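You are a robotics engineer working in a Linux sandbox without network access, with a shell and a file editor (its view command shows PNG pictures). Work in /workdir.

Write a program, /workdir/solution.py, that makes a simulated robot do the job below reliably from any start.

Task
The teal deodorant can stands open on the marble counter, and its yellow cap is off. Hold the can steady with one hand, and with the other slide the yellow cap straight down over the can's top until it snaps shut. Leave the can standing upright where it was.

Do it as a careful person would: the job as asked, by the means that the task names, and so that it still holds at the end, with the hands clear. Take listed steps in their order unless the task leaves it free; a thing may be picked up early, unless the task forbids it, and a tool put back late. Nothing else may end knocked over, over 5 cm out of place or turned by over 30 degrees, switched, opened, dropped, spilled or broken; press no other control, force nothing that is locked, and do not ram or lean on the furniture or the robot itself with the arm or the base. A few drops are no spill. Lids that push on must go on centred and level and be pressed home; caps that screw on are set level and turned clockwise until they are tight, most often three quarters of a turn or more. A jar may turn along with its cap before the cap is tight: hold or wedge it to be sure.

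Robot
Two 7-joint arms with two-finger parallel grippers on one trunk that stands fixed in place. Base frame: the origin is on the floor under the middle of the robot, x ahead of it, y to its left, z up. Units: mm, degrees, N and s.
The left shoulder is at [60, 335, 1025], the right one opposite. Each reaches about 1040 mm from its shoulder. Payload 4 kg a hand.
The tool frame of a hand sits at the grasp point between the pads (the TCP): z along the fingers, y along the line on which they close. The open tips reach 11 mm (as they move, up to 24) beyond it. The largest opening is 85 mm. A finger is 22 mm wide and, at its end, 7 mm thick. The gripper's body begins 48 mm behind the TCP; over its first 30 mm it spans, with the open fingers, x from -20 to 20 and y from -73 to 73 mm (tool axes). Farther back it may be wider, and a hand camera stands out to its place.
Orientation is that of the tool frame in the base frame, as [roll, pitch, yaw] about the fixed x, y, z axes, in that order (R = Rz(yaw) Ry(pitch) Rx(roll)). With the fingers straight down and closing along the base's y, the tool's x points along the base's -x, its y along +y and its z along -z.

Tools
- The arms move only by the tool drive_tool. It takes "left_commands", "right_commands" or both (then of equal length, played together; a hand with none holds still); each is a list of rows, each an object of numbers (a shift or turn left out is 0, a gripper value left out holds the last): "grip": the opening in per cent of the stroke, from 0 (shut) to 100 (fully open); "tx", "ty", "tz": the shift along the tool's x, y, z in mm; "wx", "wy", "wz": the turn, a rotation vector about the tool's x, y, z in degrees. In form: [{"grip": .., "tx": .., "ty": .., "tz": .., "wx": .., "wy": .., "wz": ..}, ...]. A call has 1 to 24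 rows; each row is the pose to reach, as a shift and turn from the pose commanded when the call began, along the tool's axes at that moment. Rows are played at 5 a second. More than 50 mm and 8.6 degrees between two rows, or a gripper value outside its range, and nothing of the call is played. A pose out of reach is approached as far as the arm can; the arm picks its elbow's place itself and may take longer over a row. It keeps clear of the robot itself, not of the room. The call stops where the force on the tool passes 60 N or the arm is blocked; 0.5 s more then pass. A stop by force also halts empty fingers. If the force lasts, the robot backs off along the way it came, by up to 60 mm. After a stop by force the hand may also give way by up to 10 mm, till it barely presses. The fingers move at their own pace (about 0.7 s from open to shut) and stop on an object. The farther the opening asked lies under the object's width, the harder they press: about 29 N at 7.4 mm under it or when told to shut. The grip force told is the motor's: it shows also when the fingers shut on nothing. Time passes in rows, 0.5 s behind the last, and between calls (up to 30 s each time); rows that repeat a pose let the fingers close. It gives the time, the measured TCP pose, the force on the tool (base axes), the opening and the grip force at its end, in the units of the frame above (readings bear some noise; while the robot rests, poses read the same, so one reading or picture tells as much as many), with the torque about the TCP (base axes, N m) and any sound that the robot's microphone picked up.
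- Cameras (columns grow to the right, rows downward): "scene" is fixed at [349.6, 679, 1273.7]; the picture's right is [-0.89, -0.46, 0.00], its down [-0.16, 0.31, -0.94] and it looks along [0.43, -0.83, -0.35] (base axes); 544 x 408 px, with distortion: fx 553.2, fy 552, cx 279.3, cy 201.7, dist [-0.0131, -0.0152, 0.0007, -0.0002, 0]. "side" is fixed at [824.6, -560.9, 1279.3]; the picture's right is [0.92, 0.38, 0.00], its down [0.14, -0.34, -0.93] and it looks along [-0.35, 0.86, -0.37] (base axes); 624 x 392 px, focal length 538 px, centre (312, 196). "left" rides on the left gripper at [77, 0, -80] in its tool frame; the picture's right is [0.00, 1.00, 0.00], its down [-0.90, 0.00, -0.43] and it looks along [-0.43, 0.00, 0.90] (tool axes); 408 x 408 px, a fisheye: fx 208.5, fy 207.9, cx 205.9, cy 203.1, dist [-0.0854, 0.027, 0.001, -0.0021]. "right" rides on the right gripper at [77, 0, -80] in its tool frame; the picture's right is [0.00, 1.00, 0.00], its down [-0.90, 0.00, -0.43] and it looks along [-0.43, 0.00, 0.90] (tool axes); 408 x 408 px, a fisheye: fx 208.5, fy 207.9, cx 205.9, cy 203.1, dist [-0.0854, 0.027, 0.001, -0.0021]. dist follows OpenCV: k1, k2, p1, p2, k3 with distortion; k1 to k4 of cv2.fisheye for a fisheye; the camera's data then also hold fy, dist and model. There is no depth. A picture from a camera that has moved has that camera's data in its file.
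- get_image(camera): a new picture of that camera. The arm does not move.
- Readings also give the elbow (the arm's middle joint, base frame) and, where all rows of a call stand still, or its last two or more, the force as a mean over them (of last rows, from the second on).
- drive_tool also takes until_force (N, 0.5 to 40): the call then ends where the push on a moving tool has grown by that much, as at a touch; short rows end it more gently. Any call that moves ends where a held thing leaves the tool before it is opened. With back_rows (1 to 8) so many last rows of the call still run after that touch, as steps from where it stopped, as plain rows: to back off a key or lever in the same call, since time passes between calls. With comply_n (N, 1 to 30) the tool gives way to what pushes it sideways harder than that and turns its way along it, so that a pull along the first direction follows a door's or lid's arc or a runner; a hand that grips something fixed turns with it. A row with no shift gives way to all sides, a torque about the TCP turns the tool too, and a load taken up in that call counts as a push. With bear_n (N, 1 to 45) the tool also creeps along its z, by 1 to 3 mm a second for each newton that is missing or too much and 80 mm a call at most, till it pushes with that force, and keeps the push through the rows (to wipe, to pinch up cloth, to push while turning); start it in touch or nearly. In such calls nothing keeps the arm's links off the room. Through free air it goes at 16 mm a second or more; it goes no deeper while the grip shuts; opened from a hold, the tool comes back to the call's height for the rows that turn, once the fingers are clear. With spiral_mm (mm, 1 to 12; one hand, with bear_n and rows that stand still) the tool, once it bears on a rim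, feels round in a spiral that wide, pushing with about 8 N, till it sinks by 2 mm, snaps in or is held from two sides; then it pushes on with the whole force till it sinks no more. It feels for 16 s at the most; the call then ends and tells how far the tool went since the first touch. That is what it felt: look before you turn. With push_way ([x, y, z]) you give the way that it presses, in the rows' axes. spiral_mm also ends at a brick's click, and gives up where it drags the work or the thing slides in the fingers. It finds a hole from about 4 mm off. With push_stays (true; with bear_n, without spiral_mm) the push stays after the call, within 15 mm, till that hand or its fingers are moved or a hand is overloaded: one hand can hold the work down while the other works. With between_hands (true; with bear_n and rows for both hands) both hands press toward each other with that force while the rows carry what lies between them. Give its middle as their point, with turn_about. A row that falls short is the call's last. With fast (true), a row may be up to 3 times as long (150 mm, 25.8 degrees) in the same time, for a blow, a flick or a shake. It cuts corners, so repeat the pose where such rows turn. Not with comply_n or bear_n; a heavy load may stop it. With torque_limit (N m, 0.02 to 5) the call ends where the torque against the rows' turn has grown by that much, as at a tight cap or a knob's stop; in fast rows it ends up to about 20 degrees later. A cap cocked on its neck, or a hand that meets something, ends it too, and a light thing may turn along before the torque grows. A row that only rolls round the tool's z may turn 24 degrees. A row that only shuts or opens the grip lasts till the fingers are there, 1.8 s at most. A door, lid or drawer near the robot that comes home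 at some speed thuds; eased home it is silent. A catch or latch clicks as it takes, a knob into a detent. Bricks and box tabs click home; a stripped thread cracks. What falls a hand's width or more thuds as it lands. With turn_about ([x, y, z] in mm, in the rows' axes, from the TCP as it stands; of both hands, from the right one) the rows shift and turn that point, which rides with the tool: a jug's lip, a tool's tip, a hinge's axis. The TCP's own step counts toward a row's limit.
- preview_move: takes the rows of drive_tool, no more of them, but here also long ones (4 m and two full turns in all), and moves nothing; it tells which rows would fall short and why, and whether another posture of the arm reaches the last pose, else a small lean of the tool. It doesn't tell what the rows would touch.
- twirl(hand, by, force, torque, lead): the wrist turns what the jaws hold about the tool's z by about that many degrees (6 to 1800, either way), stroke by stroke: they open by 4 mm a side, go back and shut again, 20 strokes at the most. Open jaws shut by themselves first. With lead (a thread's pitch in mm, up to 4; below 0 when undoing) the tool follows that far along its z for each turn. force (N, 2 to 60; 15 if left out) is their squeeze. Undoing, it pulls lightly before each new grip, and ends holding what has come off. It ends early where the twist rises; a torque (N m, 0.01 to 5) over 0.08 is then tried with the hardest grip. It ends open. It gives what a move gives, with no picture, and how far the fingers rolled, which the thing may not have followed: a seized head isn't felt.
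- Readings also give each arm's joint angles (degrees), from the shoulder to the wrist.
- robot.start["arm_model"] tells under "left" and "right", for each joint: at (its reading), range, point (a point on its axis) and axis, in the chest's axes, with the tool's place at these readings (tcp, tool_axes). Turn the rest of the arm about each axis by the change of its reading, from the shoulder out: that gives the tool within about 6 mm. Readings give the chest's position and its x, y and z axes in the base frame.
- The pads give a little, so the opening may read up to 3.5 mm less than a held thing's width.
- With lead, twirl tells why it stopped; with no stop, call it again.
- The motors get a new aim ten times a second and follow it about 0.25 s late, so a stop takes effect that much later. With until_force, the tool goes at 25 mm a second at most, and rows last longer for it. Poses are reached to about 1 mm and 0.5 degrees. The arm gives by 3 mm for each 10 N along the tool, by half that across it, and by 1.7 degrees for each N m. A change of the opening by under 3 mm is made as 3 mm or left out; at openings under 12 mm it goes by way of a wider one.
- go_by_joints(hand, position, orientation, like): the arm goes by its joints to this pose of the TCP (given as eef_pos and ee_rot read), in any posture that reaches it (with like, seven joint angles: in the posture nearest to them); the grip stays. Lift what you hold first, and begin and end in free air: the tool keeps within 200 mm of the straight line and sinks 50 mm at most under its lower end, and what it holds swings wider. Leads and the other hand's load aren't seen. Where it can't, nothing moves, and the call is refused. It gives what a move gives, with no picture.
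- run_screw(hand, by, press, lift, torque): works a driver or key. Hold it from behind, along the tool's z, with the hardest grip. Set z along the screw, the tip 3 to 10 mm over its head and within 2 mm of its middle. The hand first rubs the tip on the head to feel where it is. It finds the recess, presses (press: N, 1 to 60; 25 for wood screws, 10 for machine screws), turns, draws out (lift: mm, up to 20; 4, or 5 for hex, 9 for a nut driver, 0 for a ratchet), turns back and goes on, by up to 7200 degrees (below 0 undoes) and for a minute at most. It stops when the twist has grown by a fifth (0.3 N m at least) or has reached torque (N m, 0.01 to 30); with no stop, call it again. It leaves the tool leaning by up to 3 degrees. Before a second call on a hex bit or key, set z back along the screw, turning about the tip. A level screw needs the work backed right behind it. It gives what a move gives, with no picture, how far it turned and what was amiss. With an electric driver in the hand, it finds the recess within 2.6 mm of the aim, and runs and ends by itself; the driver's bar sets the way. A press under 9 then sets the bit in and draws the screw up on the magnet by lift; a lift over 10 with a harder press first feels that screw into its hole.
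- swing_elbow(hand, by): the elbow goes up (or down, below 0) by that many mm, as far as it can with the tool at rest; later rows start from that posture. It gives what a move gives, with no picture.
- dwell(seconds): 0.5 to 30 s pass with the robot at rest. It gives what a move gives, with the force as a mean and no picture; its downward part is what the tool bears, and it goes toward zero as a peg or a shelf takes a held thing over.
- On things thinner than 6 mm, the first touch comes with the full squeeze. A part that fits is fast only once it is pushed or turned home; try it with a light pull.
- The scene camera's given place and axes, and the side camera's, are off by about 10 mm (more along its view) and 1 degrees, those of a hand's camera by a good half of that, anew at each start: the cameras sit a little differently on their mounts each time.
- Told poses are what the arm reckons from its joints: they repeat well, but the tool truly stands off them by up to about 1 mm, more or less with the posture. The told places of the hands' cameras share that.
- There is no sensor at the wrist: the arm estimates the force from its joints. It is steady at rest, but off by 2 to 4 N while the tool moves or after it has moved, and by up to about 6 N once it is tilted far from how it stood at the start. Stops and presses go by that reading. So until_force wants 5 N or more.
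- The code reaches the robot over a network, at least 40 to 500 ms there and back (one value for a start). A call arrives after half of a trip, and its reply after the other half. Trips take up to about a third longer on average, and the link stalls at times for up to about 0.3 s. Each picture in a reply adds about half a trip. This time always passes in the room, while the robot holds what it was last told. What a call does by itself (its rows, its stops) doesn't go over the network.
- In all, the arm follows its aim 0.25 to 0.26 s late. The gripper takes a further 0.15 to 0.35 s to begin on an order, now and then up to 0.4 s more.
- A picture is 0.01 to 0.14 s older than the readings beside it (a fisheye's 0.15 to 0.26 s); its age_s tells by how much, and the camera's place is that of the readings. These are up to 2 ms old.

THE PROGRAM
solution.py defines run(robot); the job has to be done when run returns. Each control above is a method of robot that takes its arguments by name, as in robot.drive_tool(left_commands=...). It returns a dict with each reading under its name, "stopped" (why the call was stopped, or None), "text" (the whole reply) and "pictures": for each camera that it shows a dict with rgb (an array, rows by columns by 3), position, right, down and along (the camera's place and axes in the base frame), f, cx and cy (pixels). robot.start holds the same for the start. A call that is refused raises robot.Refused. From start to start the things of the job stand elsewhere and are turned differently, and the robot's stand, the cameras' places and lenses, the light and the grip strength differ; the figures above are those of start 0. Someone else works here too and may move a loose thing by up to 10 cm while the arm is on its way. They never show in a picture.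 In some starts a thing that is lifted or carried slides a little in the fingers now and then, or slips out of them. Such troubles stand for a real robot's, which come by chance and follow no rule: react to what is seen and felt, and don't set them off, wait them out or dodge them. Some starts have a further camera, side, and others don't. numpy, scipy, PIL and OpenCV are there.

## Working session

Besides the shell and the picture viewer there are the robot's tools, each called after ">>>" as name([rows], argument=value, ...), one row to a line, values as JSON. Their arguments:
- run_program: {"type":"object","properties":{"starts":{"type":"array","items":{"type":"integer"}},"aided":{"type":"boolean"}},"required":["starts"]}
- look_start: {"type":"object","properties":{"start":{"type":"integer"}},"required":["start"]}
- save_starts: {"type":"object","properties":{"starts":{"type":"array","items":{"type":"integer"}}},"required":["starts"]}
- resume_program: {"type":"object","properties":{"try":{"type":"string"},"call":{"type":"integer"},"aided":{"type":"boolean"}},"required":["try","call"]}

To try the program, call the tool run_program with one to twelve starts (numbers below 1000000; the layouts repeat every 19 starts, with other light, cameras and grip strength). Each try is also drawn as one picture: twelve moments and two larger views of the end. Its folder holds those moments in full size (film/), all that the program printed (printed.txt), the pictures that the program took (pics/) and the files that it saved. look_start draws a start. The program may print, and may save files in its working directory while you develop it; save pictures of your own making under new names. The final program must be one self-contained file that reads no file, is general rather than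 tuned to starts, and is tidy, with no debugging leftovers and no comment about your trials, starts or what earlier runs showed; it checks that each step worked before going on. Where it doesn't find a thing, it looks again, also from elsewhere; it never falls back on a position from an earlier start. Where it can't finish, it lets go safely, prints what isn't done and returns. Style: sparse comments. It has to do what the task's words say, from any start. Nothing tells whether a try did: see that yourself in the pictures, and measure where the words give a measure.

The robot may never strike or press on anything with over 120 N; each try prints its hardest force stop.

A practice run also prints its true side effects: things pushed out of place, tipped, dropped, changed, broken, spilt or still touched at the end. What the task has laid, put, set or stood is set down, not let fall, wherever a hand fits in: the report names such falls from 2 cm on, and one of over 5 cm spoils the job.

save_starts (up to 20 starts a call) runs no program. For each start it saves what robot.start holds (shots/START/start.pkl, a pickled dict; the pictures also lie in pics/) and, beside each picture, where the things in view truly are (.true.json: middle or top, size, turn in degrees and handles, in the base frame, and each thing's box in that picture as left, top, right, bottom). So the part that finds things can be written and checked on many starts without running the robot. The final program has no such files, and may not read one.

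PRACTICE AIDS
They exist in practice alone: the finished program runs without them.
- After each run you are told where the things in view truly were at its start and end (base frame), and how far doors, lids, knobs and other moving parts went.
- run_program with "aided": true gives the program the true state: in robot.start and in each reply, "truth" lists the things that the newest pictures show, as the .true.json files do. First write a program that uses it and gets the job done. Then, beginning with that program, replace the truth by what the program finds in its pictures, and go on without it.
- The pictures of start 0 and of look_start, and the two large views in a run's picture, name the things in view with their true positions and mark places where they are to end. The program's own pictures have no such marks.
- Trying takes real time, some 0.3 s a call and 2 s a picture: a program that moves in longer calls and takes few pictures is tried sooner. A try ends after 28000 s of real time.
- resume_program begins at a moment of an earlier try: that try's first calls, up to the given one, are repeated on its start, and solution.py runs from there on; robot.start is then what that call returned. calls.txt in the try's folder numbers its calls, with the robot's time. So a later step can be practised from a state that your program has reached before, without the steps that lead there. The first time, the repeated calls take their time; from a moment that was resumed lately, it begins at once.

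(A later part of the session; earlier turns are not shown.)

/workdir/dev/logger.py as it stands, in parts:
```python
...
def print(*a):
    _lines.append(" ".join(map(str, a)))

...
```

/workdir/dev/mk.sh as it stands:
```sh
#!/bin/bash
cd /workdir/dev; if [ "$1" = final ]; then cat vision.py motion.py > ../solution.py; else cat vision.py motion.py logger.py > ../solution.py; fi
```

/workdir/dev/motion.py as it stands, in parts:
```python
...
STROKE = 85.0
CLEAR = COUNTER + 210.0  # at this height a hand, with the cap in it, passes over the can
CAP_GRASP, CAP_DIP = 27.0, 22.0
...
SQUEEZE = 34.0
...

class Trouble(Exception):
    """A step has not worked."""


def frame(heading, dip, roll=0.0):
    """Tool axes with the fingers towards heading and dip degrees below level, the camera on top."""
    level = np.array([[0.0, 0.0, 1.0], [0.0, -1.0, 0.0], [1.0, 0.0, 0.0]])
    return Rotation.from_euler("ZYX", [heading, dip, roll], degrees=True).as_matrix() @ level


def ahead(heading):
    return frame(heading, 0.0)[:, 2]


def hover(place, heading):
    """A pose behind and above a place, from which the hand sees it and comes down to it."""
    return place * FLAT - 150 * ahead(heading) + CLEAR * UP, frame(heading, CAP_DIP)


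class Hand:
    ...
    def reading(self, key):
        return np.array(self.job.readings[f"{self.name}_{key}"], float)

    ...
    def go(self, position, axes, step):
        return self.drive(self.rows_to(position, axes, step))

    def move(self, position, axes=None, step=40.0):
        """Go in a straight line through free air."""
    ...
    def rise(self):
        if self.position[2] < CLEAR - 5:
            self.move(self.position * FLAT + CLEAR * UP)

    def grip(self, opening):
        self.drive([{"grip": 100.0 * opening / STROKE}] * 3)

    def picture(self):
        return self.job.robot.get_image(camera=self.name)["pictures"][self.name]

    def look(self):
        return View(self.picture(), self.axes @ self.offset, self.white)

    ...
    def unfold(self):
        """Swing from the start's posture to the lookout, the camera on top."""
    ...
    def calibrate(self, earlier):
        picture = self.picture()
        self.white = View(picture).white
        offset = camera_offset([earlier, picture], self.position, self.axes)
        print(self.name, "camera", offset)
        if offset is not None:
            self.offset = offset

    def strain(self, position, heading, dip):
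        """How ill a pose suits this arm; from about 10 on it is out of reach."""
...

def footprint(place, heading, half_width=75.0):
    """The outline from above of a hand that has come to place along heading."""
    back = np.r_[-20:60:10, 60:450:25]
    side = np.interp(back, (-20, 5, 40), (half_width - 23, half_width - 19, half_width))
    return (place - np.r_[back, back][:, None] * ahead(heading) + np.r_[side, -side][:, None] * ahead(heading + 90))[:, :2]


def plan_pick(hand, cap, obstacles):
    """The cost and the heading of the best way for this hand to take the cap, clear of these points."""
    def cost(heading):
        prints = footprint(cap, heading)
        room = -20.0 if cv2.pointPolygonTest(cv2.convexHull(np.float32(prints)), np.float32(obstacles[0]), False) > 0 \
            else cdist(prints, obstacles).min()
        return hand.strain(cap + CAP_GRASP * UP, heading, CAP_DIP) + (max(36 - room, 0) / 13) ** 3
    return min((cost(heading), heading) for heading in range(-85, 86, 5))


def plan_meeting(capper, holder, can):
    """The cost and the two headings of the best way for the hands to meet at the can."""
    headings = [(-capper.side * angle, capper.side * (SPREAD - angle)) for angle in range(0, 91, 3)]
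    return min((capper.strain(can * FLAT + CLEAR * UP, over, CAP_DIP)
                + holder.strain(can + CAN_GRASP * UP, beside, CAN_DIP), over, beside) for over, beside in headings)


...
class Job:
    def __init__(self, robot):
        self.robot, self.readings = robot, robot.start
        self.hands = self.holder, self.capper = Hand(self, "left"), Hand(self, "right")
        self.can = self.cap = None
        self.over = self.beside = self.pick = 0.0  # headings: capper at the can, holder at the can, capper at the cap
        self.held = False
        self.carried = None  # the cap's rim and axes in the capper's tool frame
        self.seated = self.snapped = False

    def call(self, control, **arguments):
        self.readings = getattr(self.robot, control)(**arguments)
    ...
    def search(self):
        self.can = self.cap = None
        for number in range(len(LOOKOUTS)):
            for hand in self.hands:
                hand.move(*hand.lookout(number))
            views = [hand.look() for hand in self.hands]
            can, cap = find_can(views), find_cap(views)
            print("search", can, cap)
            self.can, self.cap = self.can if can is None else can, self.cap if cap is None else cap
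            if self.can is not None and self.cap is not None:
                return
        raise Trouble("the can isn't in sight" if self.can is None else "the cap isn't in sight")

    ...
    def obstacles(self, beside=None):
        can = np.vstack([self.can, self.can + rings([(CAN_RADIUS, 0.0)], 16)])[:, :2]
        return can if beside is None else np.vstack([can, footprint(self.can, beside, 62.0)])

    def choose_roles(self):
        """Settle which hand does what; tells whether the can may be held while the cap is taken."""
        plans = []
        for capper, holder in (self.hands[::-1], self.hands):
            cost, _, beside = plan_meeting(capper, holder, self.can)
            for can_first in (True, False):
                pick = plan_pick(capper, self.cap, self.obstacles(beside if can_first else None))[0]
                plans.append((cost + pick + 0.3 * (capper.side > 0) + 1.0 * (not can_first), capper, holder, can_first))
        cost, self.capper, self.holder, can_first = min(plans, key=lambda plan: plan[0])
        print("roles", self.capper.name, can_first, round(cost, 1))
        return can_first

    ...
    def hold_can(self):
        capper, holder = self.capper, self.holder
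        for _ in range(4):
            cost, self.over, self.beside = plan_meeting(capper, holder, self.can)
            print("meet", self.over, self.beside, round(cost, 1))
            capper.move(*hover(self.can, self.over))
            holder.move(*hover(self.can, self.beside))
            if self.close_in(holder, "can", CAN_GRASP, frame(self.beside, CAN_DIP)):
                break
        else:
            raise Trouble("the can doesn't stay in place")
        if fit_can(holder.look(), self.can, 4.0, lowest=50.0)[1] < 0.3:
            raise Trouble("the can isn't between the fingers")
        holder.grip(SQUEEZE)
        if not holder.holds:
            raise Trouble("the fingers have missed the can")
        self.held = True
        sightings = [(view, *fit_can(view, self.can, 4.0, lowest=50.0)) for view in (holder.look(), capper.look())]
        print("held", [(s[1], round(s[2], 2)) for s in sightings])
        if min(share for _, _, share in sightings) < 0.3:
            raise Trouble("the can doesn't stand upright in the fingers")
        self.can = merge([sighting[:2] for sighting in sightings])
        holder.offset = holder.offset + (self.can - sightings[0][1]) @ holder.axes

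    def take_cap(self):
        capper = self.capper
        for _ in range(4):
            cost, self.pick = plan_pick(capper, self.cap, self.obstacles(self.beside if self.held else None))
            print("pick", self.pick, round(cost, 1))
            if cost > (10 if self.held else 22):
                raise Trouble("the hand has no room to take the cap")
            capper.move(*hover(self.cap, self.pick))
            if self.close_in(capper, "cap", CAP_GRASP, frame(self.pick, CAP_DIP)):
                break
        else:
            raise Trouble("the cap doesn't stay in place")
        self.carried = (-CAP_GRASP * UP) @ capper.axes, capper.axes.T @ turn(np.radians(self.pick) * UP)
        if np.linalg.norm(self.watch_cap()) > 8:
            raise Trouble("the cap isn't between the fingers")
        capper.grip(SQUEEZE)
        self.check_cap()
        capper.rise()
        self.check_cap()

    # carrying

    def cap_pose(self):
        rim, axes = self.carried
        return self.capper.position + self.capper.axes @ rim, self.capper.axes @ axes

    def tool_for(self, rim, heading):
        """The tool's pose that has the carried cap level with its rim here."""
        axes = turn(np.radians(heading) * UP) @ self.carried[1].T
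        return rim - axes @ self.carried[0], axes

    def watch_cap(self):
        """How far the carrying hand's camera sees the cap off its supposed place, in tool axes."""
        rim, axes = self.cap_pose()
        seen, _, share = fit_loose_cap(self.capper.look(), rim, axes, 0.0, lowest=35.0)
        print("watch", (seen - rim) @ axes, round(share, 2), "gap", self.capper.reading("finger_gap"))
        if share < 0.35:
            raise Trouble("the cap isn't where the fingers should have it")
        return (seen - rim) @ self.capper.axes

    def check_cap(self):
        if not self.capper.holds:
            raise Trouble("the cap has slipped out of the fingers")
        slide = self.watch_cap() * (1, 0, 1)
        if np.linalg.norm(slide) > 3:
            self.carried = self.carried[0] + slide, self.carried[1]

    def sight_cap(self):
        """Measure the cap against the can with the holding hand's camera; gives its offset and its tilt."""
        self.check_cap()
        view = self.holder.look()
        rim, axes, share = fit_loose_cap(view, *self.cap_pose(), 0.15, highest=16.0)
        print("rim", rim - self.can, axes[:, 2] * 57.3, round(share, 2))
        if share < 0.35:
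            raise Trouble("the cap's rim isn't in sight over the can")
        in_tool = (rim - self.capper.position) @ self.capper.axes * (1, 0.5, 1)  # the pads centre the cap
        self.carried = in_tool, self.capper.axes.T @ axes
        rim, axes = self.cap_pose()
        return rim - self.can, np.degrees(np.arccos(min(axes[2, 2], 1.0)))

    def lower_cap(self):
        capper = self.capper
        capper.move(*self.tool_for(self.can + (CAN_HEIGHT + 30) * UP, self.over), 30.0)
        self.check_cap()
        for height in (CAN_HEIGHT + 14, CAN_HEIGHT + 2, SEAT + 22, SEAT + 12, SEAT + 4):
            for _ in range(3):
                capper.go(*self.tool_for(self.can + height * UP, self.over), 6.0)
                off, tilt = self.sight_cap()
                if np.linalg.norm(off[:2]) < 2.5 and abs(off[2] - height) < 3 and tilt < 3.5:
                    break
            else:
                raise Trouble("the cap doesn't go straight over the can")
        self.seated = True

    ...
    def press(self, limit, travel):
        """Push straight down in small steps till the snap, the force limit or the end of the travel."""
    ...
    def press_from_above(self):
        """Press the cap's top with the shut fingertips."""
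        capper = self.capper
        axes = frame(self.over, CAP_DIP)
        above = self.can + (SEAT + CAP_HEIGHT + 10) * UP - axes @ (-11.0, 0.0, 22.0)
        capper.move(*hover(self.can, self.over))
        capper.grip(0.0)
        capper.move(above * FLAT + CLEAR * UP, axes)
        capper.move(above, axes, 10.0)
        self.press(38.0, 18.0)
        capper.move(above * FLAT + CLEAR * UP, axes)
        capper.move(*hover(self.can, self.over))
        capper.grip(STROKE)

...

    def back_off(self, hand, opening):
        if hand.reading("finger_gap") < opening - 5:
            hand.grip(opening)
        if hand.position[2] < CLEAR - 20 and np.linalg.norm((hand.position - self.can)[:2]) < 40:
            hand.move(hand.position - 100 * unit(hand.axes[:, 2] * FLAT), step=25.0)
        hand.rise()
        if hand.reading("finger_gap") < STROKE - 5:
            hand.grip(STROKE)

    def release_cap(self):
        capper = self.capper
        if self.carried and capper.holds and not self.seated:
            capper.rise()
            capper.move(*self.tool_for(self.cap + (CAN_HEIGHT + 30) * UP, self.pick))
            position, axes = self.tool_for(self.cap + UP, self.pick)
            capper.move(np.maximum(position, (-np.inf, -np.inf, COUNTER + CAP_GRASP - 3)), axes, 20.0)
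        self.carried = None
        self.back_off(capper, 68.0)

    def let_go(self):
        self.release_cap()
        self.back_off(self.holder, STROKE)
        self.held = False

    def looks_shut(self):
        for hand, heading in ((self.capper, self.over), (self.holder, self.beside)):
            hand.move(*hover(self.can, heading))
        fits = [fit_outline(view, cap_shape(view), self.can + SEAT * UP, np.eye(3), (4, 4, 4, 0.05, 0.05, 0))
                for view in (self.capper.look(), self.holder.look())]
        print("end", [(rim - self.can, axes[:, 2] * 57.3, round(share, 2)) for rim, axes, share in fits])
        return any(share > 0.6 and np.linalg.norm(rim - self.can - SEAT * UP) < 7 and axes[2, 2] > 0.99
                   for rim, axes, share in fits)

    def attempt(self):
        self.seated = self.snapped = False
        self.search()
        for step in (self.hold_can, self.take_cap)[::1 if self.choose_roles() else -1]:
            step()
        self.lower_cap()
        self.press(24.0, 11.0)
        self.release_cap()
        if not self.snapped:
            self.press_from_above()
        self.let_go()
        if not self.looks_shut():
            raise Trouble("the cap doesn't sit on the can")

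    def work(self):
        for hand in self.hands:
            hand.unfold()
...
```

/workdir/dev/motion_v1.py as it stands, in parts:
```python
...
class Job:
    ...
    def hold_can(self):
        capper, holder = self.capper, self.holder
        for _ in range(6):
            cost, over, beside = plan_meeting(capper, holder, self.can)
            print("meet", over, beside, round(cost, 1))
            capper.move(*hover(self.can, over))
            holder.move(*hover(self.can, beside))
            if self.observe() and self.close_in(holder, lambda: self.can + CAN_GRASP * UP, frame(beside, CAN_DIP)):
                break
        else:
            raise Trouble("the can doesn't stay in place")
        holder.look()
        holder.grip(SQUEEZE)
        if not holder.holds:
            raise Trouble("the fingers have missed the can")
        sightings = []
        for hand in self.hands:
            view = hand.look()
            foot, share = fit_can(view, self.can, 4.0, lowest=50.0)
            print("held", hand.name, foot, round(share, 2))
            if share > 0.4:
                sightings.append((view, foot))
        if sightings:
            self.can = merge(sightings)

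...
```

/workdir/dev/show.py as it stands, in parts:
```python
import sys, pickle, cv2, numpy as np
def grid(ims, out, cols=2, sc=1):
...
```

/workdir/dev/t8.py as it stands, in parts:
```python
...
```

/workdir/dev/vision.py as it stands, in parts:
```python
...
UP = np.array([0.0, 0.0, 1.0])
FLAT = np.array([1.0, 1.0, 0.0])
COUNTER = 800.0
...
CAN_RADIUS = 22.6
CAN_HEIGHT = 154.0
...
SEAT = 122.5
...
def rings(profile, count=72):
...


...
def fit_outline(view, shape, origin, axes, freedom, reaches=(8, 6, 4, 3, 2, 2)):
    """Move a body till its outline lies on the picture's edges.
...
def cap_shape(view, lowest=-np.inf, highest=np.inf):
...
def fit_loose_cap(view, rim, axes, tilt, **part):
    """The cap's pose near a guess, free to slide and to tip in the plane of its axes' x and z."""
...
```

```bash
cd /workdir; cat > dev/trace.py <<'E'
import sys,pickle,numpy as np
from util import *
run=sys.argv[1]; a,b=int(sys.argv[2]),int(sys.argv[3])
log=pickle.load(open(f'/workdir/runs/{run}/log.pkl','rb'))
for l in open(f'/workdir/runs/{run}/notes.txt'):
    l=l.rstrip()
    if l.startswith('   #'):
        i=int(l.split()[0][1:]); d=log[i]
        if a<=i<=b:
            T={t['name']:t for t in d.get('truth',[])}
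            w=l.split(); s=f"{w[0]} {w[2][-24:]} {' '.join(w[3:])}"
            if 'left_eef_pos' in d:
                h='left' if 'left_commands' in d['args'] or d['args'].get('hand')=='left' else 'right'
                s+=f" {h[0]} {d[h+'_eef_pos']} gap {d[h+'_finger_gap']}"
            if 'lid' in T: s+=f" LID {T['lid']['centre']} tilt {T['lid'].get('tilt')}"
            print(s)
    elif a<=i<=b: print('    ',l[:150])
E
cd dev; python3 trace.py 010_start33 36 62; python3 trace.py 010_start19 36 70; grep -l 'Starting over' ../runs/010*/notes.txt
```

```text
#36 ake_cap>close_in>move>go 54.5 r [767.7, -92.8, 845.5] gap 85.1 LID [810.0, -80.0, 821.0] tilt 0
#37 ap>close_in>unmoved>look  LID [810.0, -80.0, 821.0] tilt 0
#38 ap>close_in>unmoved>look  LID [810.0, -80.0, 821.0] tilt 0
     can None
     cap [811.4 -77.6 800. ]
#39 ake_cap>close_in>move>go 56.8 r [811.4, -78.3, 826.4] gap 85.1 LID [810.0, -80.0, 821.0] tilt 0
#40 >take_cap>watch_cap>look  LID [810.0, -80.0, 821.0] tilt 0
     watch [-0.8  0.4 -1.2] 0.99 gap 85.1
#41 attempt>take_cap>grip 59.1 r [811.3, -78.2, 826.9] gap 45.6 LID [810.0, -80.0, 821.0] tilt 0
#42 check_cap>watch_cap>look  LID [810.0, -80.0, 821.0] tilt 0
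     watch [ 1.   0.2 -3.7] 1.0 gap 45.6
#43 pt>take_cap>rise>move>go 61.8 r [810.8, -78.0, 1010.8] gap 45.6 LID [810.0, -80.0, 1005.0] tilt 0
#44 check_cap>watch_cap>look  LID [810.0, -81.0, 1005.0] tilt 0
     watch [ 0.3 -0.4 -0.4] 0.92 gap 45.6
#45 ttempt>lower_cap>move>go 63.8 stopped in row 5 (right hand): the held thing left the tool; the commanded pose is now the measured one heard: thud r [839.1, -8.3, 1012.4] gap 33.8 LID [759.0, -249.0, 826.0] tilt 91
     Starting over: the right hand fell 86 mm short (stopped in row 5 (right hand): the held thing left the tool; the commanded pose is now the measured on
#46 elease_cap>back_off>grip 65.7 heard: thud, thud r [839.1, -8.8, 1012.3] gap 68.0
#47 elease_cap>back_off>grip 67.3 r [839.1, -8.8, 1012.4] gap 84.7
#48 let_go>back_off>grip 69.2 l [873.0, 72.7, 858.7] gap 85.1
#49 let_go>back_off>move>go 71.2 l [808.4, 150.0, 859.4] gap 85.1
#50 go>back_off>rise>move>go 73.2 l [808.4, 149.5, 1009.3] gap 85.1
#51 attempt>search>move>go 76.6 l [540.4, 329.9, 1059.4] gap 85.1
#52 attempt>search>move>go 80.9 r [539.4, -329.5, 1060.0] gap 84.7
#53 attempt>search>look 
#54 attempt>search>look 
     search [874.8  79.7 800. ] None
#55 attempt>search>move>go 86.3 l [599.9, 189.8, 1109.6] gap 85.1
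#56 attempt>search>move>go 90.4 r [600.6, -189.6, 1110.4] gap 84.7
#57 attempt>search>look 
#58 attempt>search>look 
     search [874.9  75.5 800. ] None
#59 attempt>search>move>go 93.7 l [620.1, 400.8, 1090.1] gap 85.1
#60 attempt>search>move>go 96.1 r [620.5, -399.8, 1089.9] gap 84.7
#61 attempt>search>look 
#62 attempt>search>look 
     search [874.5  78.6 800. ] None
     Starting over: the cap isn't in sight.
#36 ap>close_in>unmoved>look  LID [710.0, -80.0, 821.0] tilt 0
     can None
     cap [712.2 -80.6 800. ]
#37 ake_cap>close_in>move>go 65.1 r [712.4, -80.8, 827.2] gap 85.1 LID [710.0, -80.0, 821.0] tilt 0
#38 >take_cap>watch_cap>look  LID [710.0, -80.0, 821.0] tilt 0
     watch [-0.5  1.8 -1.1] 1.0 gap 85.1
#39 attempt>take_cap>grip 68.2 r [712.2, -80.7, 827.8] gap 45.2 LID [711.0, -81.0, 821.0] tilt 0
#40 check_cap>watch_cap>look  LID [711.0, -81.0, 821.0] tilt 0
     watch [ 2.1 -0.1 -4.4] 1.0 gap 45.2
#41 pt>take_cap>rise>move>go 71.0 stopped in row 6 (right hand): the held thing left the tool; the commanded pose is now the measured one r [712.2, -80.9, 961.9] gap 34.6 LID [710.0, -83.0, 821.0] tilt 0
     Starting over: the right hand fell 48 mm short (stopped in row 6 (right hand): the held thing left the tool; the commanded pose is now the measured on
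#42 elease_cap>back_off>grip 73.1 r [712.2, -80.9, 962.0] gap 68.4 LID [710.0, -83.0, 821.0] tilt 0
#43 ap>back_off>rise>move>go 74.4 r [711.9, -81.1, 1009.7] gap 68.4 LID [710.0, -83.0, 821.0] tilt 0
#44 elease_cap>back_off>grip 76.3 r [711.9, -81.1, 1009.9] gap 85.1 LID [710.0, -83.0, 821.0] tilt 0
#45 let_go>back_off>grip 78.4 l [735.6, 213.4, 858.3] gap 85.1 LID [710.0, -83.0, 821.0] tilt 0
#46 let_go>back_off>move>go 80.7 l [656.0, 275.2, 858.4] gap 85.1 LID [710.0, -83.0, 821.0] tilt 0
#47 go>back_off>rise>move>go 83.2 l [656.1, 275.0, 1009.6] gap 85.1 LID [710.0, -83.0, 821.0] tilt 0
#48 attempt>search>move>go 85.3 l [540.2, 330.0, 1060.2] gap 85.1 LID [710.0, -83.0, 821.0] tilt 0
#49 attempt>search>move>go 88.9 r [539.9, -330.4, 1059.8] gap 85.1 LID [710.0, -83.0, 821.0] tilt 0
#50 attempt>search>look  LID [710.0, -83.0, 821.0] tilt 0
#51 attempt>search>look  LID [710.0, -83.0, 821.0] tilt 0
     search [740.3 211.3 800. ] [715.6 -85.  800. ]
     roles right True 0.4
     meet 54 -38.0 0.4
#52 attempt>hold_can>move>go 95.4 r [651.8, 90.4, 1011.4] gap 85.1 LID [710.0, -83.0, 821.0] tilt 0
#53 attempt>hold_can>move>go 96.5 r [651.7, 90.6, 1010.1] gap 85.1 LID [710.0, -83.0, 821.0] tilt 0
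#54 attempt>hold_can>move>go 98.2 l [622.7, 303.4, 1008.9] gap 85.1 LID [710.0, -83.0, 821.0] tilt 0
#55 an>close_in>unmoved>look  LID [710.0, -83.0, 821.0] tilt 0
#56 an>close_in>unmoved>look  LID [710.0, -83.0, 821.0] tilt 0
     can [736.3 214.  800. ]
     cap [716.7 -87.1 800. ]
#57 old_can>close_in>move>go 102.4 l [657.1, 275.9, 867.0] gap 85.1 LID [710.0, -83.0, 821.0] tilt 0
#58 an>close_in>unmoved>look  LID [710.0, -83.0, 821.0] tilt 0
#59 an>close_in>unmoved>look  LID [710.0, -83.0, 821.0] tilt 0
     can [736.6 213.4 800. ]
     cap [716.6 -90.9 800. ]
#60 old_can>close_in>move>go 106.1 l [697.3, 244.1, 862.2] gap 85.1 LID [710.0, -83.0, 821.0] tilt 0
#61 an>close_in>unmoved>look  LID [710.0, -83.0, 821.0] tilt 0
#62 an>close_in>unmoved>look  LID [710.0, -83.0, 821.0] tilt 0
     can [735.8 213.2 800. ]
     cap [715.3 -89.8 800. ]
#63 old_can>close_in>move>go 110.1 l [736.3, 213.5, 858.9] gap 85.1 LID [710.0, -83.0, 821.0] tilt 0
#64 attempt>hold_can>look  LID [710.0, -83.0, 821.0] tilt 0
#65 attempt>hold_can>grip 112.8 l [736.0, 213.7, 858.9] gap 47.5 LID [710.0, -83.0, 821.0] tilt 0
#66 attempt>hold_can>look  LID [710.0, -83.0, 821.0] tilt 0
#67 attempt>hold_can>look  LID [710.0, -83.0, 821.0] tilt 0
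     held [(array([734.9, 214.7, 800. ]), np.float64(0.51)), (array([736.2, 214.6, 799.8]), np.float64(0.57))]
     pick 20 0.0
#68 attempt>take_cap>move>go 117.1 r [574.0, -141.6, 1011.2] gap 85.1 LID [710.0, -83.0, 821.0] tilt 0
#69 ap>close_in>unmoved>look  LID [710.0, -83.0, 821.0] tilt 0
#70 ap>close_in>unmoved>look  LID [710.0, -83.0, 821.0] tilt 0
     can None
     cap [713.8 -85.5 800. ]
../runs/010_start19/notes.txt
../runs/010_start33/notes.txt
```

View /workdir/runs/010_start33/film.png

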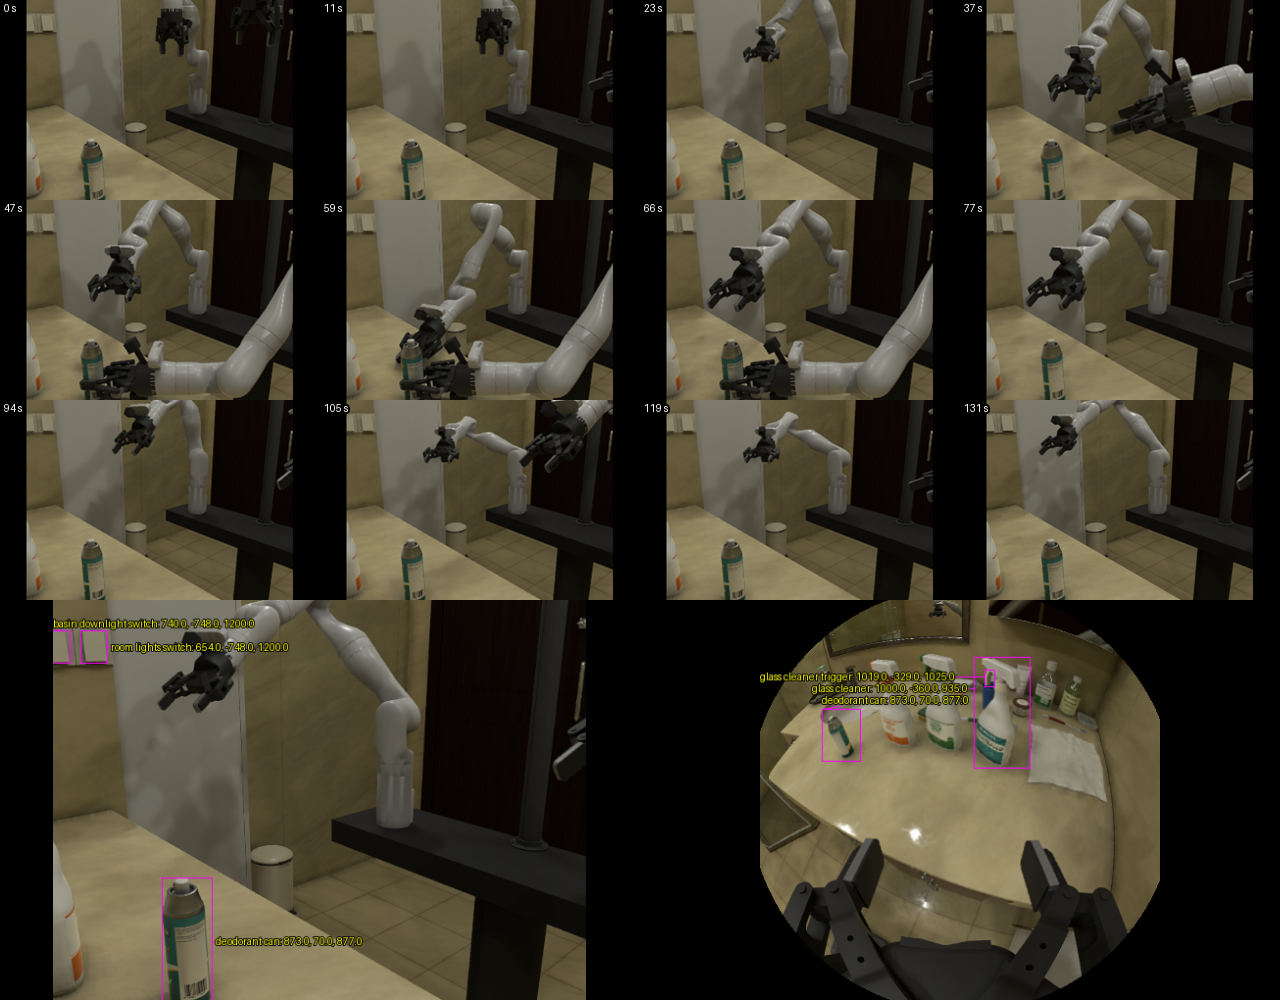

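```bash
cd /workdir/dev; python3 - <<'E'
s=open('motion.py').read()
s=s.replace('''class Trouble(Exception):
    """A step has not worked."""
''','''class Trouble(Exception):
    """A step has not worked."""


class DeadEnd(Trouble):
    """Trying again would not help."""
''')
s=s.replace('''        raise Trouble("the can isn't in sight" if self.can is None else "the cap isn't in sight")''','''        raise DeadEnd("the can isn't in sight" if self.can is None else "the cap isn't in sight")''')
a=s.index("def footprint"); b=s.index("def plan_meeting")
s=s[:a]+'''def footprint(place, heading, half_width=75.0):
    """Points that cover, seen from above, a hand that has come to place along heading."""
    back = np.r_[-20:60:10, 60:450:25]
    side = np.interp(back, (-20, 5, 40), (half_width - 23, half_width - 19, half_width)) * np.linspace(-1, 1, 7)[:, None]
    return (place - back[:, None] * ahead(heading) + side[..., None] * ahead(heading + 90)).reshape(-1, 3)[:, :2]


def plan_pick(hand, cap, obstacles):
    """The cost and the heading of the best way for this hand to take the cap, clear of these points."""
    return min((hand.strain(cap + CAP_GRASP * UP, heading, CAP_DIP)
                + (max(36 - cdist(footprint(cap, heading), obstacles).min(), 0) / 10) ** 3, heading)
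               for heading in range(-85, 86, 5))


'''+s[b:]
s=s.replace('''        can = np.vstack([self.can, self.can + rings([(CAN_RADIUS, 0.0)], 16)])[:, :2]
''','''        can = (self.can + rings([(CAN_RADIUS, 0.0)], 16))[:, :2]
''')
s=s.replace('''            capper.move(*hover(self.can, self.over))
            holder.move(*hover(self.can, self.beside))
''','''            if self.carried:
                self.bring_cap()
            else:
                capper.move(*hover(self.can, self.over))
            holder.move(*hover(self.can, self.beside))
''')
s=s.replace("            if cost > (10 if self.held else 22):","            if cost > (14 if self.held else 24):")
a=s.index("        if np.linalg.norm(self.watch_cap()) > 8:"); b=s.index("    # carrying")
s=s[:a]+'''        if np.linalg.norm(self.watch_cap() - self.carried[0]) > 8:
            raise Trouble("the cap isn't between the fingers")
        capper.grip(SQUEEZE)
        if not capper.holds:
            raise Trouble("the fingers have missed the cap")
        self.watched = self.watch_cap()

'''+s[b:]
a=s.index("    def watch_cap"); b=s.index("    def sight_cap")
s=s[:a]+'''    def watch_cap(self):
        """Where the carrying hand's camera sees the cap's rim, in the tool frame."""
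        rim, _, share = fit_loose_cap(self.capper.look(), *self.cap_pose(), 0.0, lowest=35.0)
        print("watch", (rim - self.cap_pose()[0]) @ self.cap_pose()[1], round(share, 2), "gap", self.capper.reading("finger_gap"))
        if share < 0.35:
            raise Trouble("the cap isn't where the fingers should have it")
        return (rim - self.capper.position) @ self.capper.axes

    def check_cap(self):
        """Make sure that the cap is still in the fingers, and follow it if it has slid."""
        if not self.capper.holds:
            raise Trouble("the cap has slipped out of the fingers")
        seen = self.watch_cap()
        slide = (seen - self.watched) * (1, 0, 1)
        if np.linalg.norm(slide) > 3:
            print("SLIDE", slide)
            self.carried, self.watched = (self.carried[0] + slide, self.carried[1]), seen

    def carry(self, place, heading):
        """Carry the cap to just over this place on the counter, low if nothing is in the way."""
        rim, axes = self.cap_pose()
        now = np.degrees(np.arctan2(axes[1, 0], axes[0, 0]))
        swept = np.vstack([footprint(rim + part * (place - rim), now + part * (heading - now), 62.0)
                           for part in np.linspace(0, 1, 12)])
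        free = cdist(swept, self.obstacles(self.beside if self.held else None)).min() > 15
        height = max(COUNTER + (25.0 if free else CAN_HEIGHT + 30), rim[2])
        print("carry", free)
        for point, way in ((rim, now), (place, heading)):
            self.capper.move(*self.tool_for(point * FLAT + height * UP, way), 30.0)

    def bring_cap(self):
        self.carry(self.can - 100 * ahead(self.over), self.over)

'''+s[b:]
s=s.replace('''        capper.move(*self.tool_for(self.can + (CAN_HEIGHT + 30) * UP, self.over), 30.0)
        self.check_cap()
        for height in (CAN_HEIGHT + 14, CAN_HEIGHT + 2, SEAT + 22, SEAT + 12, SEAT + 4):
            for _ in range(3):
                capper.go(*self.tool_for(self.can + height * UP, self.over), 6.0)
''','''        capper.move(*self.tool_for(self.can + (CAN_HEIGHT + 16) * UP - 65 * ahead(self.over), self.over), 30.0)
        self.check_cap()
        for height in (CAN_HEIGHT + 16, CAN_HEIGHT + 2, SEAT + 22, SEAT + 12, SEAT + 4):
            for _ in range(3):
                self.capper.go(*self.tool_for(self.can + height * UP, self.over), 18.0 if height > CAN_HEIGHT else 6.0)
''')
a=s.index("    def back_off")
s=s[:a]+'''    def release_cap(self):
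        """Leave the cap on the can if it is seated there, else stand it where it was taken."""
        capper = self.capper
        if self.carried and capper.holds and not self.seated:
            if np.linalg.norm((capper.position - self.can)[:2]) < 40:
                capper.rise()
            self.carry(self.cap, self.pick)
            position, axes = self.tool_for(self.cap + UP, self.pick)
            capper.move(np.maximum(position, (-np.inf, -np.inf, COUNTER + CAP_GRASP - 3)), axes, 20.0)
        self.carried = None
        capper.withdraw(*hover(self.can, self.over))

    def let_go(self):
        self.release_cap()
        if self.holder.position[2] < CLEAR - 20:
            self.holder.withdraw(*hover(self.can, self.beside))
        self.held = False

    def looks_shut(self):
        fits = [fit_outline(view, cap_shape(view), self.can + SEAT * UP, np.eye(3), (4, 4, 4, 0.05, 0.05, 0))
                for view in (self.capper.look(), self.holder.look())]
        print("end", [(rim - self.can, axes[:, 2] * 57.3, round(share, 2)) for rim, axes, share in fits])
        return any(share > 0.6 and np.linalg.norm(rim - self.can - SEAT * UP) < 7 and axes[2, 2] > 0.99
                   for rim, axes, share in fits)

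    def attempt(self):
        self.seated = self.snapped = False
        self.search()
        if self.choose_roles():
            self.hold_can()
            self.take_cap()
            self.bring_cap()
        else:
            self.take_cap()
            self.hold_can()
        self.lower_cap()
        self.press(24.0, 11.0)
        if not self.snapped:
            self.release_cap()
            self.press_from_above()
        self.let_go()
        if not self.looks_shut():
            raise Trouble("the cap doesn't sit on the can")

    def work(self):
        for hand in self.hands:
            hand.unfold()
        for hand in self.hands:
            hand.calibrate(self.robot.start["pictures"][hand.name])
        for _ in range(5):
            try:
                self.attempt()
                return "Done: the cap has snapped shut." if self.snapped else "Not sure: the cap is on, but no snap was heard."
            except DeadEnd as trouble:
                return f"Not done: {trouble}."
            except Trouble as trouble:
                print(f"Starting over: {trouble}.")
                if self.can is not None:
                    self.let_go()
        return "Not done: the cap isn't on the can."


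def run(robot):
    print(Job(robot).work())
'''
s=s.replace('''    def picture(self):''','''    def withdraw(self, position, axes):
        """Let go, rise straight up and go to this pose with open fingers."""
        if self.reading("finger_gap") < 63:
            self.grip(68.0)
        self.rise()
        self.move(position, axes)
        if self.reading("finger_gap") < STROKE - 5:
            self.grip(STROKE)

    def picture(self):''')
s=s.replace('''        capper.move(*hover(self.can, self.over))
        capper.grip(0.0)''','''        capper.grip(0.0)''').replace('''        capper.move(above * FLAT + CLEAR * UP, axes)
        capper.move(*hover(self.can, self.over))
        capper.grip(STROKE)
''','''        capper.rise()
''')
s=s.replace("        self.seated = self.snapped = False\n\n    def call","        self.watched = None  # the rim as the capper's own camera saw it\n        self.seated = self.snapped = False\n\n    def call")
s=s.replace("cost, _, beside = plan_meeting(capper, holder, self.can)","cost, over, beside = plan_meeting(capper, holder, self.can)").replace("capper, holder, can_first))","capper, holder, over, beside, can_first))").replace("cost, self.capper, self.holder, can_first = min","cost, self.capper, self.holder, self.over, self.beside, can_first = min")
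open('motion.py','w').write(s)
E
./mk.sh; python3 t8.py | paste - -; cat > summ.py <<'E'
import sys,glob,re
for d in sorted(glob.glob(f'/workdir/runs/{sys.argv[1]}_start*'),key=lambda d:int(d.split('start')[-1])):
    L=[l.strip() for l in open(d+'/notes.txt')]
    ev=[l[:110] for l in L if re.match(r'Starting|SLIDE|refused|Not |Traceback|.*camera None',l) or (l.startswith('#') and re.search('stopped|thud',l))]
    n=sum(l.startswith('rim') for l in L); caps=[l for l in L if l.startswith('search')]
    print(d.split('start')[-1],[l for l in L if l.startswith('roles')][:1],'sights',n,'picks',sum(l.startswith('pick') for l in L),'meets',sum(l.startswith('meet') for l in L),[l[6:] for l in L if l.startswith('carry')],[l for l in L if l.startswith('press')][-1:],*['\n      '+e for e in ev])
E
python3 summ.py 010
```

```text
0 roles right True 0.4	     54 -38.0 (np.float64(0.0008070816437386239), 20) 0.04
1 roles left False 10.5	     -51 41.0 (np.float64(8.977232785353593), -75) 0.03
2 roles right True 0.4	     51 -41.0 (np.float64(0.0005972811221787325), 20) 0.03
4 roles right True 0.3	     48 -44.0 (np.float64(0.0005972811221787325), 20) 0.03
5 roles right True 0.3	     48 -44.0 (np.float64(0.03274802226845884), 25) 0.03
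7 roles right True 0.4	     48 -44.0 (np.float64(0.0776083627644717), 35) 0.03
10 roles right True 0.6	     42 -50.0 (np.float64(0.0018146521925236343), 20) 0.03
11 roles right True 0.2	     48 -44.0 (np.float64(0.0024910625484269133), 20) 0.05
12 roles left False 1.7	     -51 41.0 (np.float64(0.0024229562018378385), -30) 0.03
13 roles right True 0.9	     63 -29.0 (np.float64(7.553098200879874e-06), 25) 0.03
16 roles left False 7.6	     -45 47.0 (np.float64(0.00017523661042021307), -30) 0.03
19 ['roles right True 0.4'] sights 6 picks 2 meets 2 [] ['press 18.0 4.6 13.0 True'] 
      #41 drive_tool attempt>take_cap>rise>move>go 71.0 stopped in row 6 (right hand): the held thing left the tool; 
      Starting over: the right hand fell 48 mm short (stopped in row 6 (right hand): the held thing left the tool; t
20 ['roles left False 7.0'] sights 6 picks 1 meets 1 [] ['press 15.0 4.4 12.5 True']
22 ['roles right True 0.4'] sights 6 picks 1 meets 1 [] ['press 18.0 4.8 11.6 True']
23 ['roles right True 0.3'] sights 6 picks 1 meets 1 [] ['press 15.0 4.9 11.2 True']
24 ['roles right True 0.3'] sights 6 picks 1 meets 1 [] ['press 15.0 3.2 14.0 True']
25 ['roles right True 0.4'] sights 6 picks 1 meets 1 [] ['press 15.0 3.8 11.3 True']
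26 ['roles right True 0.4'] sights 6 picks 1 meets 1 [] ['press 15.0 3.8 12.8 True']
27 ['roles right True 0.3'] sights 6 picks 1 meets 1 [] ['press 15.0 3.6 14.5 True']
29 ['roles right True 0.6'] sights 6 picks 1 meets 1 [] ['press 18.0 3.6 11.7 True']
31 ['roles right False 1.7'] sights 6 picks 1 meets 1 [] ['press 15.0 3.7 13.5 True']
33 ['roles right True 0.6'] sights 0 picks 1 meets 1 [] [] 
      #45 drive_tool attempt>lower_cap>move>go 63.8 stopped in row 5 (right hand): the held thing left the tool; the 
      Starting over: the right hand fell 86 mm short (stopped in row 5 (right hand): the held thing left the tool; t 
      #46 drive_tool let_go>release_cap>back_off>grip 65.7  heard: thud, thud 
      Starting over: the cap isn't in sight. 
      Starting over: the cap isn't in sight. 
      Starting over: the cap isn't in sight. 
      Not done: the cap isn't on the can.
34 ['roles right True 0.5'] sights 6 picks 1 meets 1 [] ['press 15.0 3.7 11.2 True']
```

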